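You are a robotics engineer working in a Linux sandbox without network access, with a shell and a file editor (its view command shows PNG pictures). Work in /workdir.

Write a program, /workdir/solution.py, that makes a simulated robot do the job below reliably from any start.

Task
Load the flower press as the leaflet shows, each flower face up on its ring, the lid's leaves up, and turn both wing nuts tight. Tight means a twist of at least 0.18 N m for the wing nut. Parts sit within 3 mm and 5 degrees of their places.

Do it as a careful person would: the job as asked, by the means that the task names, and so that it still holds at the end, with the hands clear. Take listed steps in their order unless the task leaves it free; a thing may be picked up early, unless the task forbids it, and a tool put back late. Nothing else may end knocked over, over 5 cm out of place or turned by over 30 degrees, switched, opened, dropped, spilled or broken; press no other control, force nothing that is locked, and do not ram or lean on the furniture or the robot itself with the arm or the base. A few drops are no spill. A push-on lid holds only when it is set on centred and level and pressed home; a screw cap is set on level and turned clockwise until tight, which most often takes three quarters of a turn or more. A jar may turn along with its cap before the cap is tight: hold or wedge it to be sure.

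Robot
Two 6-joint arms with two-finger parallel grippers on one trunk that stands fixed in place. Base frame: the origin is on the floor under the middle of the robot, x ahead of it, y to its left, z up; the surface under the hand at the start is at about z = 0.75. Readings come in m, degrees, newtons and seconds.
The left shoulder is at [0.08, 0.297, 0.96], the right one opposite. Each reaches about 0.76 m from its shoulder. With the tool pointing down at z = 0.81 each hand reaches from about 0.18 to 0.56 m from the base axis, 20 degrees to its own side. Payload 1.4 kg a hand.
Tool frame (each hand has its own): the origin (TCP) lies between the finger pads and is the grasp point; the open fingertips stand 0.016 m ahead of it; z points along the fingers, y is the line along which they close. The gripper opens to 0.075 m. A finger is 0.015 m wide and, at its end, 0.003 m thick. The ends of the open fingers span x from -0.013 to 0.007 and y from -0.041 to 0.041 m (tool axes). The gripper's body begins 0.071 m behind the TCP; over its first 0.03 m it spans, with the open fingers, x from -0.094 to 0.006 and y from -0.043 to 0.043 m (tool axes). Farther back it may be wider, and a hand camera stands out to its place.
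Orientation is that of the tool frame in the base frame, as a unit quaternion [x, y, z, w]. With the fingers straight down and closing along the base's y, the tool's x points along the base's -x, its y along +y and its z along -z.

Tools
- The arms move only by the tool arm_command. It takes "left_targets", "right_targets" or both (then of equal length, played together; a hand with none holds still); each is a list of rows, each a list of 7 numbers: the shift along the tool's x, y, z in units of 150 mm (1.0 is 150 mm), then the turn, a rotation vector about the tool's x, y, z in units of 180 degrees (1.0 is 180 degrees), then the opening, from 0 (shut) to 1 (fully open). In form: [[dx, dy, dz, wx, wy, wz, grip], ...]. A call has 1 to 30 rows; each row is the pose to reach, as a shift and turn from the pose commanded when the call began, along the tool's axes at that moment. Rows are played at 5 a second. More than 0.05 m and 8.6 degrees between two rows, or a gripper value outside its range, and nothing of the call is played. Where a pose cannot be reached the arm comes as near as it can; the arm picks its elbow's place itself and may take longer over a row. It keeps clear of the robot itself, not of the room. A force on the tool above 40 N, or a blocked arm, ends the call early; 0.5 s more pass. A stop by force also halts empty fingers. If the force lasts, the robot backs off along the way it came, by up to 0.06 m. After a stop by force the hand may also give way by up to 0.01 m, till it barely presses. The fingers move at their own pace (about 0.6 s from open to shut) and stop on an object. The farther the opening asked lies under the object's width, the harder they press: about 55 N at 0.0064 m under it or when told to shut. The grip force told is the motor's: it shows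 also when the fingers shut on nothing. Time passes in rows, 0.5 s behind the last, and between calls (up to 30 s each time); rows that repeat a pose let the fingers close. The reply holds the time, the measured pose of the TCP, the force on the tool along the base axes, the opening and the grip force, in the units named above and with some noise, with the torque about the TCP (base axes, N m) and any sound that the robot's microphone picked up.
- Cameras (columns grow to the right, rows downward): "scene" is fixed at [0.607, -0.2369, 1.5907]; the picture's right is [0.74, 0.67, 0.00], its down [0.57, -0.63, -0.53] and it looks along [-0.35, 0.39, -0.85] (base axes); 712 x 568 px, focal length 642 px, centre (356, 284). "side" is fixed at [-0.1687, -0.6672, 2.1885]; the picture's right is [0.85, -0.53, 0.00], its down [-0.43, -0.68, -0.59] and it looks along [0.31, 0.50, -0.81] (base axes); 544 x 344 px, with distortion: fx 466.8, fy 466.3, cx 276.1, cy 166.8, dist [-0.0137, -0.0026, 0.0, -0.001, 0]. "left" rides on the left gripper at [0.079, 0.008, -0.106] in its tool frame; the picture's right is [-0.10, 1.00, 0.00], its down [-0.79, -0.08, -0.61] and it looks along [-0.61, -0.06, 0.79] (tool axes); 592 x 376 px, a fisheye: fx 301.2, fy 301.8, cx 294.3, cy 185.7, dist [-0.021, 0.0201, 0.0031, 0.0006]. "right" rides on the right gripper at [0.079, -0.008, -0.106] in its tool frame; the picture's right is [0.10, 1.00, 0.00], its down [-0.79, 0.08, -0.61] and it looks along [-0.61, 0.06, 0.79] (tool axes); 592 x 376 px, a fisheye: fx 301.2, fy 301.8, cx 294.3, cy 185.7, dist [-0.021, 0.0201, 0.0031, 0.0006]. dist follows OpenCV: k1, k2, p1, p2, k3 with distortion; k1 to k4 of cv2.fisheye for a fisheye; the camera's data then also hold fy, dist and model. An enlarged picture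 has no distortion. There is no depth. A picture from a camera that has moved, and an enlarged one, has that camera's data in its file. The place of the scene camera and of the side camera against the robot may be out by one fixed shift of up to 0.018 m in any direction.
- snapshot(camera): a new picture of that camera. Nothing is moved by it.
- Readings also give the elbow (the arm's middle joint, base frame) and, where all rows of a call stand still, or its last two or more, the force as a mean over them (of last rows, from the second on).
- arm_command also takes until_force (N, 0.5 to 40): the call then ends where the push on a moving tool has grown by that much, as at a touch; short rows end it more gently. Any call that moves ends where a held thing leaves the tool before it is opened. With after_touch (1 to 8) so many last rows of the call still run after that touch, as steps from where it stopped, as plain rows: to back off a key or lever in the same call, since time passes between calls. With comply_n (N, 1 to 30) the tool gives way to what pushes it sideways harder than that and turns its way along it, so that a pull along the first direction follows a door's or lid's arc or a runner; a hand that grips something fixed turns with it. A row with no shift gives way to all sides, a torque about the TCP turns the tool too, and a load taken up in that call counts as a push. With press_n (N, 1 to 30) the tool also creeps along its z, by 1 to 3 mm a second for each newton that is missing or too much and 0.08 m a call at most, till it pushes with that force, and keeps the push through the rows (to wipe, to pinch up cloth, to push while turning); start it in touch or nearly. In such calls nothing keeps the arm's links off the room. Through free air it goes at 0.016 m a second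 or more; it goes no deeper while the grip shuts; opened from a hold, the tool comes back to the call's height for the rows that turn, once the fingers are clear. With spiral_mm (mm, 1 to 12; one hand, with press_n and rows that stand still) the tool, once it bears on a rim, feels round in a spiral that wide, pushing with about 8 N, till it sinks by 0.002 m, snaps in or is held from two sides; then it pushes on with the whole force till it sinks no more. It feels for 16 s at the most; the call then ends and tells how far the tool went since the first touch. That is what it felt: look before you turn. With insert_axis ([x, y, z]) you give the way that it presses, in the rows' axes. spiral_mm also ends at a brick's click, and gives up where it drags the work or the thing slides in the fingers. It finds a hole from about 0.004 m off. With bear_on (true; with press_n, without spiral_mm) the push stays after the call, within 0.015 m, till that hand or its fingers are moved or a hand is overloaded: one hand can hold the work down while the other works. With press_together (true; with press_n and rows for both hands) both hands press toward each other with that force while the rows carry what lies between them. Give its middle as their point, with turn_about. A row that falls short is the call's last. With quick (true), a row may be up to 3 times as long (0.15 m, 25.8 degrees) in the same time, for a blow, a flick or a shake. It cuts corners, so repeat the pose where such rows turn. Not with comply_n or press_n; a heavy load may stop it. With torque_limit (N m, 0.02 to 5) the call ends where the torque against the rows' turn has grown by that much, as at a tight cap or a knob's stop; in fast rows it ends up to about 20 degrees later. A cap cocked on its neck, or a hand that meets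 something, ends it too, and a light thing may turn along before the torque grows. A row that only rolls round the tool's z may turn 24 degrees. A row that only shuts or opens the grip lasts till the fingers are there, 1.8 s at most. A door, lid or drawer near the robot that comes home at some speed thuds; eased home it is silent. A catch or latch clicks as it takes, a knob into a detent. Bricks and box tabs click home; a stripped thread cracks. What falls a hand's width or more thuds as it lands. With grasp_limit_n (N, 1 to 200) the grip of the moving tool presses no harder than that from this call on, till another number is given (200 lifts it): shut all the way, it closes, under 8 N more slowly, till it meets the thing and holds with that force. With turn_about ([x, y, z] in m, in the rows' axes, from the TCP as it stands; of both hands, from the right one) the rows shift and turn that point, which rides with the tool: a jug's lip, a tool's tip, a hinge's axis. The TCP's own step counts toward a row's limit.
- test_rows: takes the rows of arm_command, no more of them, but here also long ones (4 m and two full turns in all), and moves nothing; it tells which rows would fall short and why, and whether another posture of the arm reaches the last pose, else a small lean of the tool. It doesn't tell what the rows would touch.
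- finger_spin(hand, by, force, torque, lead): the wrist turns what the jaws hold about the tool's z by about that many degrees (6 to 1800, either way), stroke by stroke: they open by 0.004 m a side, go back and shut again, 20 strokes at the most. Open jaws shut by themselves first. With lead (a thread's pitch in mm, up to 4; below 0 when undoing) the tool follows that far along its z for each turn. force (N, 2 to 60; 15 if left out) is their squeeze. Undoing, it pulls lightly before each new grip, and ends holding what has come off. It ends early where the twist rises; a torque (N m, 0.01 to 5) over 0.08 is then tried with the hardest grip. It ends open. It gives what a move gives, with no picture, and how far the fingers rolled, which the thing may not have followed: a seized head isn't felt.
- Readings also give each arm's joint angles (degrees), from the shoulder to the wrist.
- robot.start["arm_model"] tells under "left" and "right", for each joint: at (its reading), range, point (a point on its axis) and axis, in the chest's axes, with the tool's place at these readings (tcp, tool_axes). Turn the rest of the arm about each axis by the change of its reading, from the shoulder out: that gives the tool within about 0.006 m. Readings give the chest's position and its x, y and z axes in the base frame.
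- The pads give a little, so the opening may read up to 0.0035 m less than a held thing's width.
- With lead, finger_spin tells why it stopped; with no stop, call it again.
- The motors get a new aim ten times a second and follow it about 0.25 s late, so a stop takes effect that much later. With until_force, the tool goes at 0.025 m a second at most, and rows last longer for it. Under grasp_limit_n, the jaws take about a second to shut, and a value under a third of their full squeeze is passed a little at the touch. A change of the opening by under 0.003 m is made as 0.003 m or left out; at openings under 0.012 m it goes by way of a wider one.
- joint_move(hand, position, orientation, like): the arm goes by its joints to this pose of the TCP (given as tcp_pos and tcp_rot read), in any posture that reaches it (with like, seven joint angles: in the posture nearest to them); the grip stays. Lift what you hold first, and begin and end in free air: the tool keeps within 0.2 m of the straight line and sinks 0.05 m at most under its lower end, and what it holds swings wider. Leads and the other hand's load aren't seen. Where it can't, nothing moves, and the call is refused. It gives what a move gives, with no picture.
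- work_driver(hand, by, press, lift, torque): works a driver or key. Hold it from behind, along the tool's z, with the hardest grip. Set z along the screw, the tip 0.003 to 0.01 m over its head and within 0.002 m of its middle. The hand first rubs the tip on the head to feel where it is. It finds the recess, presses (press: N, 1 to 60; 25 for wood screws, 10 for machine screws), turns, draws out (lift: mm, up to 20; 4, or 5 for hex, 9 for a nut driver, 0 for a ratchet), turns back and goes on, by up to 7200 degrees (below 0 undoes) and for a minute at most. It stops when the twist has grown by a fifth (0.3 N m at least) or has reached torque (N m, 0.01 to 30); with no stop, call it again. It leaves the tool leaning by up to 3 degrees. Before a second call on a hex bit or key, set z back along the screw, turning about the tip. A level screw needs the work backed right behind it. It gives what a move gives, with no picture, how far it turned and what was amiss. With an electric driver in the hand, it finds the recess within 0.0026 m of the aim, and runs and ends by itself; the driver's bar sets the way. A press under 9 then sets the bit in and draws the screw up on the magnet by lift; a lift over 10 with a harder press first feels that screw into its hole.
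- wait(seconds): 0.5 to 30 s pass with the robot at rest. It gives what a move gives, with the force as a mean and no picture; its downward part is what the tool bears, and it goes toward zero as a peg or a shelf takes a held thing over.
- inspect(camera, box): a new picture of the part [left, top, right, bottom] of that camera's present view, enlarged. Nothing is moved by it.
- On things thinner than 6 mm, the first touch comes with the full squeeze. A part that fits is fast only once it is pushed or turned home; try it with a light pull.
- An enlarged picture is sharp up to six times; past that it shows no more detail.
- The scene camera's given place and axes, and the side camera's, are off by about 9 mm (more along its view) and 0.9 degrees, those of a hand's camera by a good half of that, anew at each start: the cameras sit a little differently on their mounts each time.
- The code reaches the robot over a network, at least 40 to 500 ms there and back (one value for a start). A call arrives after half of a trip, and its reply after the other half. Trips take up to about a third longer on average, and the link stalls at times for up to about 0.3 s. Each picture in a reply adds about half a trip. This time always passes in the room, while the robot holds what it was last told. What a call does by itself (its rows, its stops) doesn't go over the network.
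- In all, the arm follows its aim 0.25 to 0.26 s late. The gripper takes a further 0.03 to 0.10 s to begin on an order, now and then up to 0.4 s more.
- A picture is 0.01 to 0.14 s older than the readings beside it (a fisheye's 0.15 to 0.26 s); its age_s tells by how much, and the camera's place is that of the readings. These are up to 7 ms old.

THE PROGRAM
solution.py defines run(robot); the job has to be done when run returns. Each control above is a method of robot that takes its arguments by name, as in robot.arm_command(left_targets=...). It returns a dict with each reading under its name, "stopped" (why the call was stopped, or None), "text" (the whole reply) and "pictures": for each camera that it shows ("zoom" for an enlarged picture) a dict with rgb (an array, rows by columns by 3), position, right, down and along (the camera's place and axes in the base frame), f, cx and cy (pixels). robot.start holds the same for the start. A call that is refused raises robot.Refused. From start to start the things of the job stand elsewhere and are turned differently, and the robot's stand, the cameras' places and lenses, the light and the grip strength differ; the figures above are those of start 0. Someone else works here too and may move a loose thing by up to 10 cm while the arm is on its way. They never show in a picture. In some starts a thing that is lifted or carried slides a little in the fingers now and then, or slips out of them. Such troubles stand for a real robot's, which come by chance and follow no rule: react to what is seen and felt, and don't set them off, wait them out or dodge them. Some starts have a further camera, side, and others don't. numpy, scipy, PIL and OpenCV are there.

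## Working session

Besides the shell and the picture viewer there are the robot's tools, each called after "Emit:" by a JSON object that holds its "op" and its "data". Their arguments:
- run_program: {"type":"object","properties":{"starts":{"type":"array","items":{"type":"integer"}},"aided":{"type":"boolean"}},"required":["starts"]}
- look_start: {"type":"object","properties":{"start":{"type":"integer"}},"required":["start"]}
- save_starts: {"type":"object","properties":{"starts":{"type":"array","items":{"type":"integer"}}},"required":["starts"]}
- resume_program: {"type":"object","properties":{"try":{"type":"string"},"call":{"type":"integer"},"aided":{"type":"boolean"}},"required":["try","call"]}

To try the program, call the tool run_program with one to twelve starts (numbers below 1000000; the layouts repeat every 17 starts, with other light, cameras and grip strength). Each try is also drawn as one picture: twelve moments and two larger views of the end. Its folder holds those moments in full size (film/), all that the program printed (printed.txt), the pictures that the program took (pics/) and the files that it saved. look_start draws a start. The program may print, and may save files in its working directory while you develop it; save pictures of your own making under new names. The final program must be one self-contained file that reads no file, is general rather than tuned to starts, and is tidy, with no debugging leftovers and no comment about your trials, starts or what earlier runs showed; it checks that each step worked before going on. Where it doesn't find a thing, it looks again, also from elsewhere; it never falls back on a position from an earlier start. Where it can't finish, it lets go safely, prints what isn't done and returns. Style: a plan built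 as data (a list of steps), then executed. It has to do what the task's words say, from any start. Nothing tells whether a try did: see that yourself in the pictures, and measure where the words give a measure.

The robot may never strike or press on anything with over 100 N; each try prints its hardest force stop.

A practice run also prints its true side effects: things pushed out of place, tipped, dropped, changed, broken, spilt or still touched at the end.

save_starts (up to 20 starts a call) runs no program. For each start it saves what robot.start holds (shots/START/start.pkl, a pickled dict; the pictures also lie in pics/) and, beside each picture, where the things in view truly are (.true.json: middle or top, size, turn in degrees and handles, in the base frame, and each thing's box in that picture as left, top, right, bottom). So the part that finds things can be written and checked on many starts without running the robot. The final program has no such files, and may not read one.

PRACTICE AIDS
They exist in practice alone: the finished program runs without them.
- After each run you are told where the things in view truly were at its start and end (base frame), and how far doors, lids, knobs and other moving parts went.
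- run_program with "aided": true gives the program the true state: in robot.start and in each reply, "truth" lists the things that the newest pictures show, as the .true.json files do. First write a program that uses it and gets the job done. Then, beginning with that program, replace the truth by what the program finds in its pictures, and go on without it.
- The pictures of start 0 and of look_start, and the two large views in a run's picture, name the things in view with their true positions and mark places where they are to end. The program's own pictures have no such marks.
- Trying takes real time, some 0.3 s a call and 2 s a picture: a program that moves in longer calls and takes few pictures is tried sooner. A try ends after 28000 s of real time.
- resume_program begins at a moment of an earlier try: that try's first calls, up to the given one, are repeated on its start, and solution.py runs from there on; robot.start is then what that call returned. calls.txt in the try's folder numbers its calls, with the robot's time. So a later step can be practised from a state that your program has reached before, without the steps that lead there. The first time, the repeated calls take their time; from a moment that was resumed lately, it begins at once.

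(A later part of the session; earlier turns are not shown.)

```bash
cd /workdir && cat src/a_geometry.py src/b_edges.py
```

```text
"""Loads the flower press as its leaflet shows and turns both wing nuts tight.

The arms' readings are some degrees off, so every picture of a hand camera feeds one filter that
holds the errors of both arms and the poses of the things. Lengths are in m, angles in degrees.
"""
import contextlib
import functools
import itertools
import time

import cv2
import numpy as np
from scipy import ndimage
from scipy.optimize import least_squares
from scipy.spatial.transform import Rotation

MM = 1e-3
UP = np.array([0.0, 0.0, 1.0])


class Setback(Exception):
    """A step did not come off, but may if it is tried again."""


# ------------------------------------------------------------------------------------- geometry

def turn(axis, angle):
    angle = np.radians(np.asarray(angle, float))
    i, j = (axis + 1) % 3, (axis + 2) % 3
    R = np.zeros(angle.shape + (3, 3))
    R[..., axis, axis] = 1
    R[..., i, i] = R[..., j, j] = np.cos(angle)
    R[..., j, i], R[..., i, j] = np.sin(angle), -np.sin(angle)
    return R


def rx(angle):
    return turn(0, angle)


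def ry(angle):
    return turn(1, angle)


def rz(angle):
    return turn(2, angle)


def rot(vector):
    return Rotation.from_rotvec(vector, degrees=True).as_matrix()


def rotvec(R):
    return Rotation.from_matrix(R).as_rotvec(degrees=True)


def vec(x, y, z):
    return np.stack(np.broadcast_arrays(x, y, z), -1).astype(float)


def norm(v):
    return np.linalg.norm(v, axis=-1)


def unit(v):
    return v / (norm(v)[..., None] + 1e-12)


def wrap(angle, period=360):
    return (angle + period / 2) % period - period / 2


def pose(R=np.eye(3), p=(0, 0, 0)):
    p = np.asarray(p, float)
    T = np.zeros(np.broadcast_shapes(R.shape[:-2], p.shape[:-1]) + (4, 4))
    T[..., :3, :3], T[..., :3, 3], T[..., 3, 3] = R, p, 1
    return T


def shift(x=0.0, y=0.0, z=0.0):
    return pose(p=vec(x, y, z))


def inv(T):
    R = np.swapaxes(T[..., :3, :3], -1, -2)
    return pose(R, -(R @ T[..., :3, 3:])[..., 0])


def apply(T, points):
    moved = np.asarray(points, float) @ np.swapaxes(T[..., :3, :3], -1, -2)
    return moved + (T[..., :3, 3] if np.ndim(points) == 1 else T[..., None, :3, 3])


def twist(v):
    return pose(rot(v[..., 3:]), v[..., :3])


def untwist(T):
    return np.concatenate([T[..., :3, 3], rotvec(T[..., :3, :3])], -1)


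def nudged(T, v):
    """T shifted along the world's axes and turned about them, through its own origin."""
    return pose(rot(v[..., 3:]) @ T[..., :3, :3], T[..., :3, 3] + v[..., :3])


def gap(A, B):
    """The nudge that takes A to B."""
    R = B[..., :3, :3] @ np.swapaxes(A[..., :3, :3], -1, -2)
    return np.concatenate([B[..., :3, 3] - A[..., :3, 3], rotvec(R)], -1)


def yaw_of(T):
    return np.degrees(np.arctan2(T[..., 1, 0], T[..., 0, 0]))


def lean_of(T):
    return np.degrees(np.arccos(np.clip(T[..., 2, 2], -1, 1)))


def grid(*axes):
    """Every combination of the values, as one array for each axis."""
    return np.array(list(itertools.product(*axes)), float).T


def on_level(camera, rays, height):
    """Where the camera's rays meet the level plane at this height."""
    rays = rays @ camera[:3, :3].T
    return camera[:3, 3] + rays * (camera[2, 3] - height) / np.maximum(-rays[..., 2:], 0.02)


DOWN = np.diag([-1.0, 1.0, -1.0])


def hand(p, heading=0.0, tilt=0.0, roll=0.0):
    """A tool pose. The camera looks toward the heading, and a tilt points the fingers that way."""
    return pose(rz(heading) @ DOWN @ ry(-np.asarray(tilt)) @ rx(roll), p)


# ----------------------------------------------------------------------------------- kinematics

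SHOULDER, UPPER_ARM, FOREARM, FOREARM_BEND, WRIST_LINK = 0.02, 0.264, 0.2523, 13.76, 0.074
WRIST_TO_TCP = np.array([0.044, 0, 0.1663])
JOINT_RANGE = np.array([[-110, -80, 22, -88, -88, -118], [110, 118, 172, 88, 88, 118]])


def forward(q):
    """The tool's pose against the shoulder."""
    links = np.radians(np.cumsum(q[..., 1:4], -1) - [0, FOREARM_BEND, 0])
    lengths = np.array([UPPER_ARM, FOREARM, WRIST_LINK])
    wrist = vec(SHOULDER + np.sin(links) @ lengths, 0, np.cos(links) @ lengths)
    R = ry(q[..., 1:4].sum(-1) - 180) @ rx(q[..., 4]) @ rz(q[..., 5]) @ DOWN
    return pose(rz(q[..., 0])) @ pose(R, wrist + R @ WRIST_TO_TCP)


def inverse(T):
    """The joint angles, elbow up. Beyond the arm's reach the elbow comes out straight."""
    wrist = apply(T, -WRIST_TO_TCP)
    swing = np.degrees(np.arctan2(wrist[..., 1], wrist[..., 0]))
    M = rz(-swing) @ T[..., :3, :3] @ DOWN
    pitch = np.arctan2(M[..., 0, 2], M[..., 2, 2])
    r = norm(wrist[..., :2]) - SHOULDER + WRIST_LINK * np.sin(pitch)
    z = wrist[..., 2] + WRIST_LINK * np.cos(pitch)
    cosine = (r * r + z * z - UPPER_ARM ** 2 - FOREARM ** 2) / (2 * UPPER_ARM * FOREARM)
    bend = np.arccos(np.clip(cosine, -1, 1))
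    upper = np.arctan2(r, z) - np.arctan2(FOREARM * np.sin(bend),
                                          UPPER_ARM + FOREARM * np.cos(bend))
    elbow = bend + np.radians(FOREARM_BEND)
    rest = [upper, elbow, np.pi + pitch - upper - elbow, np.arcsin(np.clip(-M[..., 1, 2], -1, 1)),
            np.arctan2(M[..., 1, 0], M[..., 1, 1])]
    return np.stack([swing, *np.degrees(rest)], -1)


def droop(q):
    """How far the hand's weight bends the wrist joints beyond their readings."""
    pitch, side = np.radians(q[..., 1:4].sum(-1) - 180), np.radians(q[..., 4])
    bent = np.zeros(q.shape)
    bent[..., 3] = -0.75 * np.sin(pitch) * (0.5 + 0.5 * np.cos(side))
    bent[..., 4] = -0.66 * np.sin(side) * np.cos(pitch)
    return bent


class Belief:
    """An extended Kalman filter whose state grows by slots."""

    def __init__(self):
        self.x, self.P = np.zeros(0), np.zeros((0, 0))

    def add(self, mean, spread):
        slot = len(self.x) + np.arange(len(spread))
        self.x, self.P = np.pad(self.x, (0, len(slot))), np.pad(self.P, (0, len(slot)))
        self.reset(slot, mean, spread)
        return slot

    def reset(self, slot, mean, spread):
        self.P[slot], self.P[:, slot] = 0, 0
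        self.x[slot], self.P[slot, slot] = mean, np.square(spread)

    def linearise(self, slot, model, x):
        values = model(x[slot] + 1e-6 * np.vstack([np.zeros(len(slot)), np.eye(len(slot))]))
        return values[0], (values[1:] - values[0]).T / 1e-6

    def covariance(self, slot, model):
        J = self.linearise(slot, model, self.x)[1]
        return J @ self.P[np.ix_(slot, slot)] @ J.T

    def update(self, slot, residual, noise, gate=np.inf):
        """Brings the residual toward zero, unless that is too much of a surprise."""
        x = self.x
        for _ in range(3):
            r, J = self.linearise(slot, residual, x)
            r = r - J @ (x - self.x)[slot]
            cross = self.P[:, slot] @ J.T
            weight = np.linalg.inv(J @ cross[slot] + noise)
            x = self.x - cross @ weight @ r
        self.surprise = r @ weight @ r
        if self.surprise > gate:
            return False
        P = self.P - cross @ weight @ cross.T
        self.x, self.P = x, (P + P.T) / 2
        return True

# ------------------------------------------------------------------------ edge models of things
# A model maps the eye's place to the edge points seen from there: point, tangent, kind, weight.

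OUTLINE, MARK, STROKE = 0, 1, 2
STUD = 79.3 * MM
RING = 44.1 * MM
STUD_HEIGHT = 34 * MM


def segment(a, b, count, kind=OUTLINE):
    a, b = np.asarray(a, float), np.asarray(b, float)
    points = a + (b - a) * ((np.arange(count) + 0.5) / count)[:, None]
    return np.column_stack([points, np.tile([*unit(b - a), kind, 1], (count, 1))])


def circle(centre, radius, count, kind=OUTLINE, weight=1.0):
    t = np.arange(count) * 2 * np.pi / count
    return np.column_stack([centre + radius * vec(np.cos(t), np.sin(t), 0),
                            vec(-np.sin(t), np.cos(t), 0), np.tile([kind, weight], (count, 1))])


def slab_edges(eye, top, bottom):
    """The long edges of a block that has these corners of its top and of its bottom face."""
    signs = np.array([[-1, -1, 1], [1, -1, 1], [1, 1, 1], [-1, 1, 1]])
    sides = []
    for a, b in zip(signs, np.roll(signs, -1, 0)):
        count = int(22 * norm((b - a) * top) / top[0])
        sides.append(segment(a * top, b * top, count))
        if np.cross(b - a, UP) @ (eye - a * bottom) > 0:
            sides.append(segment(a * bottom, b * bottom, count))
    return np.vstack(sides)


def stud_edges(eye, foot_height):
    edges = []
    for foot in vec([-STUD, STUD], 0, foot_height):
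        across = 3 * MM * unit(np.cross(UP, eye - foot))
        bare = STUD_HEIGHT - MM - foot_height
        edges += [segment(foot + side, foot + side + UP * bare, int(bare / 0.004) + 1, MARK)
                  for side in (across, -across)]
    return np.vstack(edges)


def leaf_edges():
    edges = [circle(np.zeros(3), 5.4 * MM, 12, MARK)]
    for sx, sy, x in grid((-1, 1), (-1, 1), (11.3, 24.5, 37.7)).T:
        leaf = (vec([0, 8.6, 11.6, 3], [0, 5.6, 15.7, 10.2], 0) + [x, 0, 0]) * [sx, sy, 1] * MM
        edges += [segment(0.8 * a + 0.2 * b, 0.2 * a + 0.8 * b, 1, MARK)
                  for a, b in zip(leaf, np.roll(leaf, -1, 0))]
    return np.vstack(edges)


HOLES = np.vstack([circle(vec(x, 0, -0.5 * MM), 3.3 * MM, 12, weight=0.5) for x in (-STUD, STUD)])
RINGS = np.vstack([circle(vec(x, 0, 0), 17.8 * MM, 28, STROKE) for x in (-RING, 0, RING)])
LEAVES = leaf_edges()
FINGER = MM * np.array([[6, 23.1, -50], [5.75, 7.36, -11.9], [5.63, 2.66, 14.46],
                        [5.39, 1.72, 15.46], [4.63, 0.2, 15.5], [-5.92, 0.2, 15.3],
                        [-18.4, 0.13, 0.2], [-38.65, 1.5, -22.25]])
FINGERTIP = 15.5 * MM


def finger_edges(width):
    edges = []
    for side in (1, -1):
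        line = (FINGER + [0, width / 2, 0]) * [1, side, 1]
        edges += [segment(*piece) for piece in zip(line, line[1:], (14, 12, 3, 3, 8, 8, 10))]
    return np.vstack(edges)


# ------------------------------------------------------------------------------------- pictures

HUES = {"pink": (1.24, -0.21), "yellow": (0.65, 1.98), "purple": (0.95, -0.81)}


def slopes(colours):
    """The products of a picture's slopes along its two axes, summed over the colours."""
    x, y = (cv2.Sobel(colours, -1, *order, scale=1 / 8) for order in ((1, 0), (0, 1)))
    return (x * x).sum(-1), (x * y).sum(-1), (y * y).sum(-1)


class Picture:
    """An enlarged, and so undistorted, picture of a hand camera."""

    def __init__(self, data):
        self.rgb, self.f = data["rgb"], data["f"]
        self.centre = np.array([data["cx"], data["cy"]]) - 0.5
        axes = np.column_stack([data["right"], data["down"], data["along"]])
        self.told = pose(Rotation.from_matrix(axes).as_matrix(), data["position"])
        log = np.log(cv2.GaussianBlur(self.rgb.astype(np.float32), (0, 0), 0.7) + 12)
        self.colour = np.dstack([log.mean(2), 1.5 * (log[..., 0] - log[..., 1]),
                                 1.5 * (log[..., 1] - log[..., 2])])
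        self.hidden = np.zeros(self.rgb.shape[:2], np.uint8)

    def pixel(self, points):
        return self.f * points[..., :2] / np.maximum(points[..., 2:], 1e-3) + self.centre

    def ray(self, pixels):
        offset = (pixels - self.centre) / self.f
        return unit(vec(offset[..., 0], offset[..., 1], 1))

    def sample(self, image, pixels, mode=cv2.INTER_LINEAR):
        flat = np.float32(pixels).reshape(-1, pixels.shape[-2], 2)
        values = cv2.remap(image, flat, None, mode, borderMode=cv2.BORDER_REPLICATE)
        return values.reshape(pixels.shape[:-1] + image.shape[2:])

    def sees(self, pixels):
        inside = ((pixels >= 3) & (pixels < np.array(self.hidden.shape[::-1]) - 4)).all(-1)
        return inside & (self.sample(self.hidden, pixels, cv2.INTER_NEAREST) == 0)

    def hide(self, points, rim=3):
        """Marks the convex hull of these points (camera frame) as not to be used."""
        hull = cv2.convexHull(np.int32(np.clip(self.pixel(points).round(), -2e4, 2e4)))
        cv2.fillConvexPoly(self.hidden, hull, 1)
        cv2.polylines(self.hidden, [hull], True, 1, 2 * rim)

    def hide_fingers(self, mount, width):
        back = [[-0.06, 0.003, -0.04], [0.006, 0.003, -0.06], [0.006, 0.027, -0.06]]
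        for side in (1, -1):
            finger = (np.vstack([FINGER, back]) + [0, width / 2, 0]) * [1, side, 1]
            self.hide(apply(inv(mount), finger))
        self.hide(apply(inv(mount), grid([0.006], (-0.09, 0.09), (-0.053, -0.13)).T))

    def board_mask(self):
        blueness = cv2.blur(-self.colour[..., 1] - self.colour[..., 2], (3, 3))
        blueness[self.hidden > 0] = -1
        typical = np.median(blueness[blueness > min(0.1, np.percentile(blueness, 95))])
        patches, count = ndimage.label(ndimage.binary_opening(blueness > 0.5 * typical - 0.1,
                                                              iterations=2))
        areas = np.bincount(patches.ravel())
        areas[0] = 0
        return (areas > 0.1 * areas.max())[patches]

    def board_colour(self):
        return np.median(self.colour[self.board_mask()][::7], 0)

    def flattened(self, plane, half_x, half_y, cell):
        """The picture laid on a plane: places in it, colours against the board's, and cover."""
        places = vec(*np.meshgrid(np.arange(-half_x, half_x, cell),
                                  np.arange(-half_y, half_y, cell), indexing="ij"), 0)
        points = apply(plane, places)
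        pixels = self.pixel(points)
        colours = self.sample(self.colour, pixels) - self.board_colour
        return places, colours, self.sees(pixels) & (points[..., 2] > 0.02)

    def rosette(self, plane, colour, half_x, half_y, cell):
        """The place on a plane of a ring of petals of this colour, if there is one."""
        places, colours, covered = self.flattened(plane, half_x, half_y, cell)
        unlike = {name: norm((colours[..., 1:] - hue) / [0.45, 0.55]) for name, hue in HUES.items()}
        petal = covered & (unlike[colour] < 1) & (unlike[colour] <= np.min([*unlike.values()], 0))
        size = int(0.021 / cell)
        radius = cell * np.hypot(*np.mgrid[-size:size + 1, -size:size + 1])

        def share(inner, outer):
            ring = np.float32((radius >= inner) & (radius < outer))
            count, cover = (cv2.filter2D(np.float32(image), -1, ring, borderType=0)
                            for image in (petal, covered))
            return count / np.maximum(cover, 0.4 * ring.sum())

        score = share(0.005, 0.0145) - share(0.0145, 0.02) - 0.3 * share(0, 0.0045)
        if score.max() < 0.35:
            return None
        peak = places[np.unravel_index(score.argmax(), score.shape)]
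        return places[(score > score.max() - 0.03) & (norm(places - peak) < 0.004)].mean(0)

    def lettered(self, plane):
        """Whether the strip along a plane's x is more streaked in its middle than at its ends."""
        places, colours, covered = self.flattened(plane, 0.09, 0.0035, 0.3 * MM)
        light, outward = colours[..., 0].mean(1), abs(places[:, 0, 0])
        streaks = abs(light - ndimage.gaussian_filter1d(light, 8))
        middle, ends = covered.all(1) & (outward < 0.045), covered.all(1) & (outward > 0.055)
        if min(middle.sum(), ends.sum()) < 80:
            raise Setback("the side of the base is not in view")
        return streaks[middle].mean() > 0.008 + 1.4 * streaks[ends].mean()

    def project(self, T, edges):
        """The edge points of a model at T: their places in the camera, pixels and normals."""
        points = apply(T, edges[:, :3])
        pixels = self.pixel(points)
        ahead = self.pixel(points + 1e-4 * edges[:, 3:6] @ T[:3, :3].T)
        return points, pixels, unit(ahead - pixels)[:, ::-1] * [1, -1]

    def edge_maps(self, zoom):
        """For each of twelve directions, how clear an edge runs across it, in a shrunken picture."""
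        xx, xy, yy = slopes(cv2.resize(self.colour, None, fx=zoom, fy=zoom,
                                       interpolation=cv2.INTER_AREA))
        angles = np.arange(12)[:, None, None] * np.pi / 6
        across = np.sqrt(abs(xx + yy + (xx - yy) * np.cos(angles) + 2 * xy * np.sin(angles)) / 2)
        clear = np.maximum(across - 1.5 * np.roll(across, 6, 0) - 0.008, 0)
        clear = np.float32(clear / (clear + 0.025))
        hidden = cv2.resize(self.hidden, None, fx=zoom, fy=zoom, interpolation=cv2.INTER_AREA)
        return np.where(hidden > 0, np.float32(0.2), clear)

    def search(self, model, guesses, cell, reach):
        """Slides the model at each guess over the picture: the best scores, and the poses there."""
        depth = guesses[:, 2, 3].mean()
        zoom, reach = depth / (cell * self.f), int(reach / cell)
        rim = 2 * reach + 1
        maps = np.pad(self.edge_maps(zoom), [(0, 0), (rim, rim), (rim, rim)], constant_values=0.1)
        windows = np.lib.stride_tricks.sliding_window_view(maps, (rim, rim), (1, 2))
        scores, poses = np.zeros(len(guesses)), guesses.copy()
        for i, T in enumerate(guesses):
            _, pixels, normals = self.project(T, model(inv(T)[:3, 3]))
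            bins = np.round(np.arctan2(normals[:, 1], normals[:, 0]) * 12 / np.pi).astype(int) % 12
            corners = np.int32((pixels + 0.5) * zoom) + rim - reach
            corners = np.clip(corners, 0, np.array(windows.shape[2:0:-1]) - 1)
            weights = 1 / (((normals @ normals.T) ** 8).mean(1) + 0.03)
            score = np.average(windows[bins, corners[:, 1], corners[:, 0]], 0, weights)
            scores[i] = score.max()
            step = np.array(np.unravel_index(score.argmax(), score.shape))[::-1] - reach
            poses[i, :2, 3] += step * cell * T[2, 3] / depth
        return scores, poses

    def crossings(self, pixels, normals, kinds, reach):
        """The edges that cross each normal within reach: their offsets and their strengths."""
        steps = np.arange(-reach - 3, reach + 4.0)
        line = pixels[:, None] + normals[:, None] * steps[:, None]
        along = normals[:, None, ::-1] * [-1.5, 1.5]
        profile = sum(self.sample(self.colour, line + k * along) for k in (-1, 0, 1)) / 3
        light = profile[..., 0]
        stroke = 2 * (np.minimum(light[:, :-4], light[:, 4:]) - light[:, 2:-2])
        strength = np.where(kinds[:, None] == STROKE, np.maximum(stroke, 0),
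                            norm(profile[:, 3:-1] - profile[:, 1:-3]))
        a, b, c = strength[:, :-2], strength[:, 1:-1], strength[:, 2:]
        peak = (b >= a) & (b > c) & (b > 0.05)
        offsets = steps[3:-3] + peak * (a - c) / np.minimum(2 * (a - 2 * b + c), -1e-6)
        return offsets, b * peak


class Fit:
    """Draws an edge model onto the edges of a picture, from a guess of its pose in the camera.

    The spread is the covariance of the guess, and the result's information is that of the edges
    alone, both as twists in the thing's own frame.
    """

    def __init__(self, picture, model, guess, spread, reaches, slop=0.4 * MM):
        self.pose, self.match, self.seen, self.information = guess, 0.0, 0.0, np.zeros((6, 6))
        self.marked, prior = 0.0, np.linalg.inv(spread)
        for reach in reaches:
            edges = model(inv(self.pose)[:3, 3])
            points, pixels, normals = picture.project(self.pose, edges)
            shown = picture.sees(pixels) & (points[:, 2] > 0.02)
            if shown.sum() < 12:
                self.match = self.seen = 0.0
                return
            edges, pixels, normals = edges[shown], pixels[shown], normals[shown]
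            offsets, strength = picture.crossings(pixels, normals, edges[:, 6], reach)
            aims = (pixels * normals).sum(1)[:, None] + offsets
            merit = strength / (strength.max(1, keepdims=True) + 1e-9)
            merit = np.minimum(merit * np.minimum(1, strength / 0.15), 0.7)
            for scale in np.geomspace(0.7 * reach, max(0.5, 0.2 * reach), 4):
                points = apply(self.pose, edges[:, :3])
                misses = aims - (picture.pixel(points) * normals).sum(1)[:, None]
                weights = merit / (1 + (misses / scale) ** 2) ** 2
                best = np.arange(len(edges)), weights.argmax(1)
                misses, weights = misses[best], weights[best] * edges[:, 7]
                slope = np.column_stack([normals, -(normals * points[:, :2]).sum(1) / points[:, 2]])
                slope = slope * (picture.f / points[:, 2:]) @ self.pose[:3, :3]
                J = np.column_stack([slope, np.radians(np.cross(edges[:, :3], slope))])
                self.information = (J.T * weights) @ J
                pull = (J.T * weights) @ misses / scale ** 2
                pull += prior @ untwist(inv(self.pose) @ guess)
                step = np.linalg.solve(self.information / scale ** 2 + prior, pull)
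                self.pose = self.pose @ twist(step)
            self.seen = shown.mean()
            hit = (abs(misses) < 2 * scale + slop * picture.f / points[:, 2]) & (merit[best] > 0.15)
            self.match = hit.mean()
            marks = edges[:, 6] != OUTLINE
            self.marked = hit[marks].mean() if marks.sum() > 6 else 1.0

    @property
    def good(self):
        return self.match > 0.62 and self.marked > 0.45 and self.seen > 0.3


def spread_of(*deviations):
    return np.diag(np.square(deviations))
```

```bash
cd /workdir && cat src/c_arm.py src/d_things.py
```

```text
# ----------------------------------------------------------------------------------------- arms

FULL_OPENING = 0.075
PLAY = [0.5 * MM] * 3 + [0.13] * 3
FRICTION = np.array([0.15, 0.36, 0.2, 0.2, 0.24, 0.2])
GENTLE, MODERATE, FIRM = 6, 25, 200
WIDE_VIEW, PICTURE_AGE = [90, 0, 500, 250], 0.3
FISHEYE_F, FISHEYE_CENTRE, FISHEYE_SIZE = 301.5, np.array([294, 186]), np.array([592, 376])


def hand_points(opening):
    """Points on the hand and the wrist, in the tool frame."""
    rim = MM * np.array([[6, 25, -55], [6, 8, -12], [6, 3, 15.5], [-6, 3, 15.5], [-20, 4, 0.5],
                         [-50, 8, -34.5], [-100, 12, -52.5], [-40, 25, -55]])
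    outer = np.vstack([np.linspace(a, b, int(norm(b - a) / 0.005) + 2)
                       for a, b in zip(rim, np.roll(rim, -1, 0))])
    finger = np.vstack([outer, outer * [1, 0, 1]]) + [0, opening / 2, 0]
    body = grid(np.linspace(-100, 6, 6), np.linspace(-55, 55, 6), (-55, -110)).T
    camera = grid((45, 92, 104), (-25, 0, 25), (-110, -131))[:, 2:].T
    camera = camera[(camera[:, 0] < 100) | (camera[:, 2] < -120)]
    wrist = grid((-125, -60, 0), (-45, 0, 45), (-150, -195, -240)).T
    return np.vstack([finger, finger * [1, -1, 1], MM * np.vstack([body, camera, wrist])])


def between(A, B, count):
    return nudged(A, np.linspace(0, 1, count)[:, None] * gap(A, B))


def paced(path, stride, swing):
    """Rows along a path that start and end gently, at most this stride and swing apart."""
    steps = gap(path[:-1], path[1:])
    effort = np.maximum(norm(steps[:, :3]) / stride, norm(steps[:, 3:]) / swing) + 1e-9
    count = int(np.ceil(effort.sum() + min(2.0, 0.5 * effort.sum())))
    pace = np.minimum(1, np.minimum(np.arange(1, count + 1), np.arange(count, 0, -1)) / 3)
    at = np.interp(np.cumsum(pace) / pace.sum() * effort.sum(), np.r_[0, np.cumsum(effort)],
                   np.arange(len(path)))
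    index = np.minimum(at.astype(int), len(steps) - 1)
    return nudged(path[index], (at - index)[:, None] * steps[index])


class Arm:
    """One arm. Poses given to it and told by it are true ones, as far as the belief knows."""

    def __init__(self, robot, belief, side):
        self.robot, self.belief, self.side = robot, belief, side
        self.sign = 1 if side == "left" else -1
        axis = robot.start["arm_model"][side]["point"][0]
        self.shoulder = pose(p=np.add(robot.start["chest position"], [axis[0], axis[1], 0]))
        errors = belief.add([0, 0.7, 0.7, 0, 0, 0, 0, 0, 0, 0, -1.3],
                            [0.5, 0.5, 0.5, 4.5, 1.2, 3.5, 0.018, 0.008, 0.006, 0.4, 0.4])
        self.play = belief.add(0, PLAY)
        self.slot = np.r_[errors, self.play]
        along = unit(vec(-0.6091, -0.0597 * self.sign, 0.7908))
        down = unit(np.cross(along, vec(-0.0973 * self.sign, 0.9952, 0)))
        self.told_mount = pose(np.column_stack([np.cross(down, along), down, along]),
                               [0.0796, 0.008 * self.sign, -0.1061])
        self.mount = self.told_mount
        self.note(robot.start)
        self.command, self.command_weight = self.reading, 1.0
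        self.opening, self.shyness, self.stirred = FULL_OPENING, 0.0, False
        self.held, self.hold, self.held_width = None, None, 0.0
        self.nut, self.astride = None, None

    def note(self, reply):
        turned = Rotation.from_quat(reply[self.side + "_tcp_rot"]).as_matrix()
        self.reading = pose(turned, reply[self.side + "_tcp_pos"])
        self.width = reply[self.side + "_grip_width"]
        self.force = np.array(reply[self.side + "_contact_force"])
        self.torque = np.array(reply[self.side + "_ft_torque"])

    def foot(self, errors):
        return self.shoulder @ twist(np.concatenate([errors[..., 6:11], 0 * errors[..., :1]], -1))

    def true_pose(self, errors):
        q = inverse(inv(self.shoulder) @ self.reading)
        return self.foot(errors) @ forward(q + errors[..., :6] + droop(q)) @ twist(errors[..., 11:])

    @property
    def pose(self):
        return self.true_pose(self.belief.x[self.slot])

    @property
    def camera(self):
        return self.pose @ self.mount

    def joints(self, T):
        """The joint readings at which the tool truly is at T."""
        errors = self.belief.x[self.slot]
        q = inverse(inv(self.foot(errors)) @ T @ inv(twist(errors[11:]))) - errors[:6]
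        return q - droop(q)

    def slack(self, T):
        """How many degrees the nearest joint is from its limit; below 0, T is out of reach."""
        q = self.joints(T)
        return np.minimum(q - JOINT_RANGE[0], JOINT_RANGE[1] - q).min(-1)

    def blocks(self):
        """Middles and sizes of boxes that hold the hand, in the tool frame."""
        width = self.width / MM
        return MM * np.array([[[-7, 0, -5], [26, 16 + width, 42]],
                              [[-30, 0, -40], [72, 50 + width, 30]],
                              [[-47, 0, -82], [106, 110, 56]], [[52, 0, -120], [104, 50, 34]],
                              [[-62, 0, -190], [125, 90, 160]]])

    def send(self, commands, **options):
        """Plays command poses, as many calls as it takes. Returns why it was stopped, if it was."""
        grip = float(np.clip(self.opening / FULL_OPENING, 0, 1))
        while len(commands):
            rows = untwist(inv(self.command) @ commands[:30])
            for before, turned in zip(rows[:, 3:], rows[1:, 3:]):
                if norm(turned - before) > 180:
                    turned -= 360 * unit(turned)
            targets = [[*row[:3] / 0.15, *row[3:] / 180, grip] for row in rows]
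            reply = self.robot.arm_command(**{self.side + "_targets": np.array(targets).tolist()},
                                           **options)
            self.note(reply)
            self.command, commands = commands[len(rows) - 1], commands[len(rows):]
            short, self.stirred = "out of reach" in reply["text"], True
            if reply["stopped"] or short:
                self.command, self.command_weight = self.reading, 0.3
            if self.held and self.width < 0.4 * self.held_width:
                thing, self.held = self.held, None
                thing.lose(self.pose @ self.hold)
                raise Setback(f"the {thing.name} has slipped out of the fingers")
            if short:
                self.shyness = min(self.shyness + 0.01, 0.03)
                raise Setback(f"the {self.side} arm has fallen short of a pose")
            if reply["stopped"]:
                return reply["stopped"]
        return None

    def follow(self, rows, **options):
        """Moves through true poses. Each joint is aimed ahead of its place by its friction."""
        now, aimed = inverse(inv(self.shoulder) @ np.array([self.reading, self.command]))
        lead = np.clip(aimed - now, -2.5 * FRICTION, 2.5 * FRICTION)
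        joints, commands = self.joints(rows), []
        for q, step in zip(joints, np.diff(joints, axis=0, prepend=[now])):
            way = np.sign(step)
            lead = lead + way * np.clip(FRICTION - way * lead, 0, 3 * abs(step))
            commands.append(self.shoulder @ forward(q + lead))
        return self.send(np.array(commands), **options)

    def learn(self, T):
        """Corrects the commanded pose, which is never told, by the miss of a free move to T."""
        self.command_weight = min(self.command_weight + 1, 8)
        self.command = nudged(self.command, gap(T, self.pose) / self.command_weight)

    def sweep(self, path):
        """A long move through free air."""
        rows = paced(path, *((0.04, 7.0) if self.held else (0.065, 14.0)))
        stopped = self.follow(np.concatenate([rows, rows[-1:], rows[-1:]]), quick=not self.held)
        if stopped:
            raise Setback(f"the {self.side} arm was stopped on its way: {stopped}")
        self.learn(path[-1])

    def slide(self, T, stride=0.01, **options):
        """A short straight move."""
        rows = paced(between(self.pose, T, 6), stride, 4.0)
        return self.follow(rows if len(rows) > 4 else between(self.pose, T, 5)[1:], **options)

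    def settle(self, T, across=MM, upright=2 * MM):
        """Goes to T, and again while the joints' sticking leaves the tool too far from it."""
        for attempt in range(9):
            miss, bound = gap(self.pose, T), 1 + attempt / 8
            if (norm(miss[:2]) < across * bound and abs(miss[2]) < upright * bound
                    and norm(miss[3:]) < (0.25 + 0.2 * across / MM) * bound):
                break
            self.slide(T, 0.004)
            self.learn(T)

    def grip(self, opening, force=None):
        self.opening = opening
        self.send(np.array([self.command] * 2), **({"grasp_limit_n": force} if force else {}))

    def back_off(self):
        """Lets go of what the fingers steady or turn, and draws them back from it."""
        if self.astride:
            self.astride = None
            self.grip(FULL_OPENING)
            self.slide(self.pose @ shift(z=-0.05))

    def picture(self, around=None, radius=None):
        """The wide view, or a closer one of the ball of this radius around a point."""
        box = WIDE_VIEW
        if around is not None:
            point = apply(inv(self.camera), around)
            middle = FISHEYE_CENTRE + FISHEYE_F * np.arccos(unit(point)[2]) * unit(point[:2])
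            half = np.clip(FISHEYE_F * np.arctan(radius / norm(point)), 50, 180)
            middle = np.clip(middle, half, FISHEYE_SIZE - half)
            box = np.r_[middle - half, middle + half].astype(int).tolist()
        if self.stirred:
            time.sleep(PICTURE_AGE)
        self.stirred = False
        picture = Picture(self.robot.inspect(camera=self.side, box=box)["pictures"]["zoom"])
        self.reading = picture.told @ inv(self.told_mount)
        self.belief.reset(self.play, 0, PLAY)
        picture.hide_fingers(self.mount, self.width)
        return picture

    def hide_load(self, picture):
        if self.held:
            picture.hide(apply(inv(self.mount) @ self.hold, self.held.points()), rim=6)

    def find_mount(self, picture):
        """Finds where the camera sits on the hand, from the outline of the fingers."""
        hidden, picture.hidden = picture.hidden, 0 * picture.hidden
        fit = Fit(picture, lambda eye: finger_edges(self.width), inv(self.told_mount),
                  spread_of(*[0.005] * 3, *[0.23] * 3), (30, 20, 12, 8, 5, 3, 2))
        if fit.match > 0.5:
            self.mount = inv(fit.pose)
        picture.hide_fingers(self.mount, self.width)
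        return fit.match


# --------------------------------------------------------------------------------------- things

TABLE, BOARD_TOP, STAND_TOP, REST_TOP, PEG_TOP = 0.75, 0.759, 0.765, 0.775, 0.779
PETALS = 1.5 * MM
FLAT = np.array([0.03, 0.03, 0.3 * MM, 0.15, 0.15, 20])
SEATED = np.array([0.01, 0.01, 0.3 * MM, 0.7, 0.7, 10])
PUSHED = np.array([3 * MM, 3 * MM, 0, 0, 0, 2])
ON_STUD = np.array([MM, MM, MM, 1, 1, 5])
ANY_WAY = np.array([0.03, 0.03, 0.01, 15, 15, 20])


class Thing:
    """A rigid thing. Its frame lies in the middle of its top face, with x along its length."""
    FEET = rise = 0.0

    def __init__(self, belief, name, size, colour=None, marks=np.zeros((0, 8))):
        self.belief, self.name, self.size, self.marks = belief, name, np.array(size), marks
        self.colour, self.height = colour, self.size[2] + self.FEET
        self.slot = belief.add(0, FLAT)
        self.origin, self.last_seen, self.loaded = None, None, False

    def put(self, T, spread):
        self.origin = T
        self.belief.reset(self.slot, 0, spread)

    def lose(self, T=None):
        self.last_seen = self.pose if T is None else T
        self.origin = None

    def loosen(self, spread):
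        """Allows for the thing having been pushed a little."""
        self.belief.P[self.slot, self.slot] += np.square(spread)

    @property
    def known(self):
        return self.origin is not None

    @property
    def pose(self):
        return nudged(self.origin, self.belief.x[self.slot])

    @property
    def middle(self):
        return apply(self.pose, self.blocks()[0][0])

    def edges(self, eye):
        outline = slab_edges(eye, self.size * [0.5, 0.5, 0], self.size * [0.5, 0.5, -1])
        return np.vstack([outline, self.marks])

    def blocks(self):
        """Middles and sizes of the boxes that it is made of."""
        return [(-UP * self.size[2] / 2, self.size)]

    def fits(self, width):
        """Whether fingers that stand this far apart can be holding it."""
        return -0.005 < width - self.size[1] < 0.003

    def points(self):
        return np.vstack([middle + size * grid(np.linspace(-0.5, 0.5, 2 + int(size[0] / 0.012)),
                                               (-0.5, 0, 0.5), (-0.5, 0.5)).T
                          for middle, size in self.blocks()])


class Board(Thing):
    """The project board, x ahead, with the rest and the drying stand that are set on it."""
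    REST = vec(0.005, 0.235, REST_TOP - BOARD_TOP), vec(0.27, 0.14, 0.016)
    STAND = vec(0.02, -0.27, 0.006), vec(0.22, 0.07, 0.006)
    PEGS = vec([-0.055, 0.02, 0.095], -0.27, PEG_TOP - BOARD_TOP)

    def blocks(self):
        sunk = UP * 3 * MM
        return [(-UP * self.size[2] / 2 - sunk, self.size)] + [
            (top - UP * size[2] / 2 - sunk, size) for top, size in (self.REST, self.STAND)] + [
            (top - UP * 0.012, vec(0.016, 0.016, 0.014)) for top in self.PEGS]


class Base(Thing):
    """The base of the press, together with all that has been loaded onto it."""
    FEET = 0.004

    def __init__(self, *arguments):
        super().__init__(*arguments)
        self.cover, self.rise = self, 0.0
        self.filled = set()  # where along it a flower or a nut hides its marks

    def add_plate(self, plate, seat):
        plate.origin, plate.loaded = None, True
        self.rise = seat + plate.size[2]
        self.cover, self.colour, self.filled = plate, plate.colour, set()

    def edges(self, eye):
        outline = slab_edges(eye, vec(*self.cover.size[:2] / 2, self.rise),
                             self.size * [0.5, 0.5, -1])
        marks = self.cover.marks + np.r_[UP * self.rise, np.zeros(5)]
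        edges = np.vstack([marks[abs(marks[:, 0]) < 0.07], stud_edges(eye, self.rise)])
        for x in self.filled:
            edges = edges[abs(edges[:, 0] - x) > 0.02]
        return np.vstack([outline, edges])

    def blocks(self):
        return [(UP * (self.rise - self.size[2]) / 2, self.size + UP * self.rise)] + [
            (vec(x, 0, STUD_HEIGHT / 2), vec(0.007, 0.007, STUD_HEIGHT)) for x in (-STUD, STUD)]


class Flower(Thing):
    def __init__(self, belief, colour):
        super().__init__(belief, f"{colour} flower", (0.03, 0.03, 0.004), colour)


class Nut(Thing):
    """A wing nut. Its frame lies in the middle of its underside, with x along its wings."""
    FOOT, CROWN, BOSS, BORE, HALF_WING = MM * np.array([7.2, 5.8, 9.2, 3.95, 1.25])
    WING = MM * np.array([[5.9, 2.35], [10.97, 4.1], [17.07, 12.3], [16.84, 17.13], [13.57, 19.48],
                          [9.1, 17.12], [5.03, 9.07]])
    TIPS, LYING = 14.3 * MM, 112.0
    MIDDLE = vec(0, 0, 9.8 * MM)

    def __init__(self, belief):
        super().__init__(belief, "wing nut", (0.0341, 0.0144, 0.0195))
        around = np.arange(24) * np.pi / 12
        self.taper = (self.FOOT - self.CROWN) / self.BOSS
        cone = np.column_stack([vec(np.cos(around), np.sin(around), self.taper),
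                                np.full(24, self.FOOT)])
        self.solids = [np.vstack([cone, [[0, 0, -1, 0], [0, 0, 1, self.BOSS]]])]
        rims = [circle(0 * UP, self.FOOT, 24), circle(self.BOSS * UP, self.CROWN, 18),
                circle(0 * UP, self.BORE, 10), circle(self.BOSS * UP, self.BORE, 10)]
        outward = unit((np.roll(self.WING, -1, 0) - self.WING)[:, ::-1] * [1, -1])
        for side in (-1, 1):
            sides = np.column_stack([vec(side * outward[:, 0], 0, outward[:, 1]),
                                     (outward * self.WING).sum(1)])
            self.solids.append(np.vstack([sides, [[0, y, 0, self.HALF_WING] for y in (-1, 1)]]))
            for y in (-self.HALF_WING, self.HALF_WING):
                line = vec(side * self.WING[:, 0], y, self.WING[:, 1])
                rims += [segment(*piece) for piece in zip(line, line[1:], (3, 6, 3, 3, 3, 5))]
        self.rims = np.vstack(rims)

    def edges(self, eye):
        edges = [self.rims]
        cosine = (self.FOOT - self.taper * eye[2]) / (norm(eye[:2]) + 1e-9)
        if abs(cosine) < 1:
            for angle in np.arctan2(eye[1], eye[0]) + np.arccos(cosine) * np.array([-1, 1]):
                out = vec(np.cos(angle), np.sin(angle), 0)
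                edges.append(segment(out * self.FOOT, out * self.CROWN + self.BOSS * UP, 5))
        edges = np.vstack(edges)
        for solid in self.solids:
            at_eye = solid[:, :3] @ eye - solid[:, 3] + 0.15 * MM
            at_edge = edges[:, :3] @ solid[:, :3].T - solid[:, 3] + 0.15 * MM
            crossing = at_eye / (at_eye - at_edge + 1e-12)
            enters = np.where((at_eye > 0) & (at_edge <= 0), crossing, 0).max(1)
            leaves = np.where((at_eye <= 0) & (at_edge > 0), crossing, 1).min(1)
            edges = edges[(enters >= leaves) | ((at_eye > 0) & (at_edge > 0)).any(1)]
        return edges

    def blocks(self):
        return [(self.MIDDLE, vec(0.034, 0.004, 0.018)), (UP * 0.0046, vec(0.012, 0.012, 0.009))]

    def fits(self, width):
        return 0.005 < width < 0.037

    def resting(self, R, point, floor):
        """Poses in these attitudes, with the middle over the point, that touch the floor."""
        T = pose(R, point - R @ self.MIDDLE)
        return shift(z=floor - apply(T, self.rims[:, :3])[..., 2].min(-1)) @ T
```

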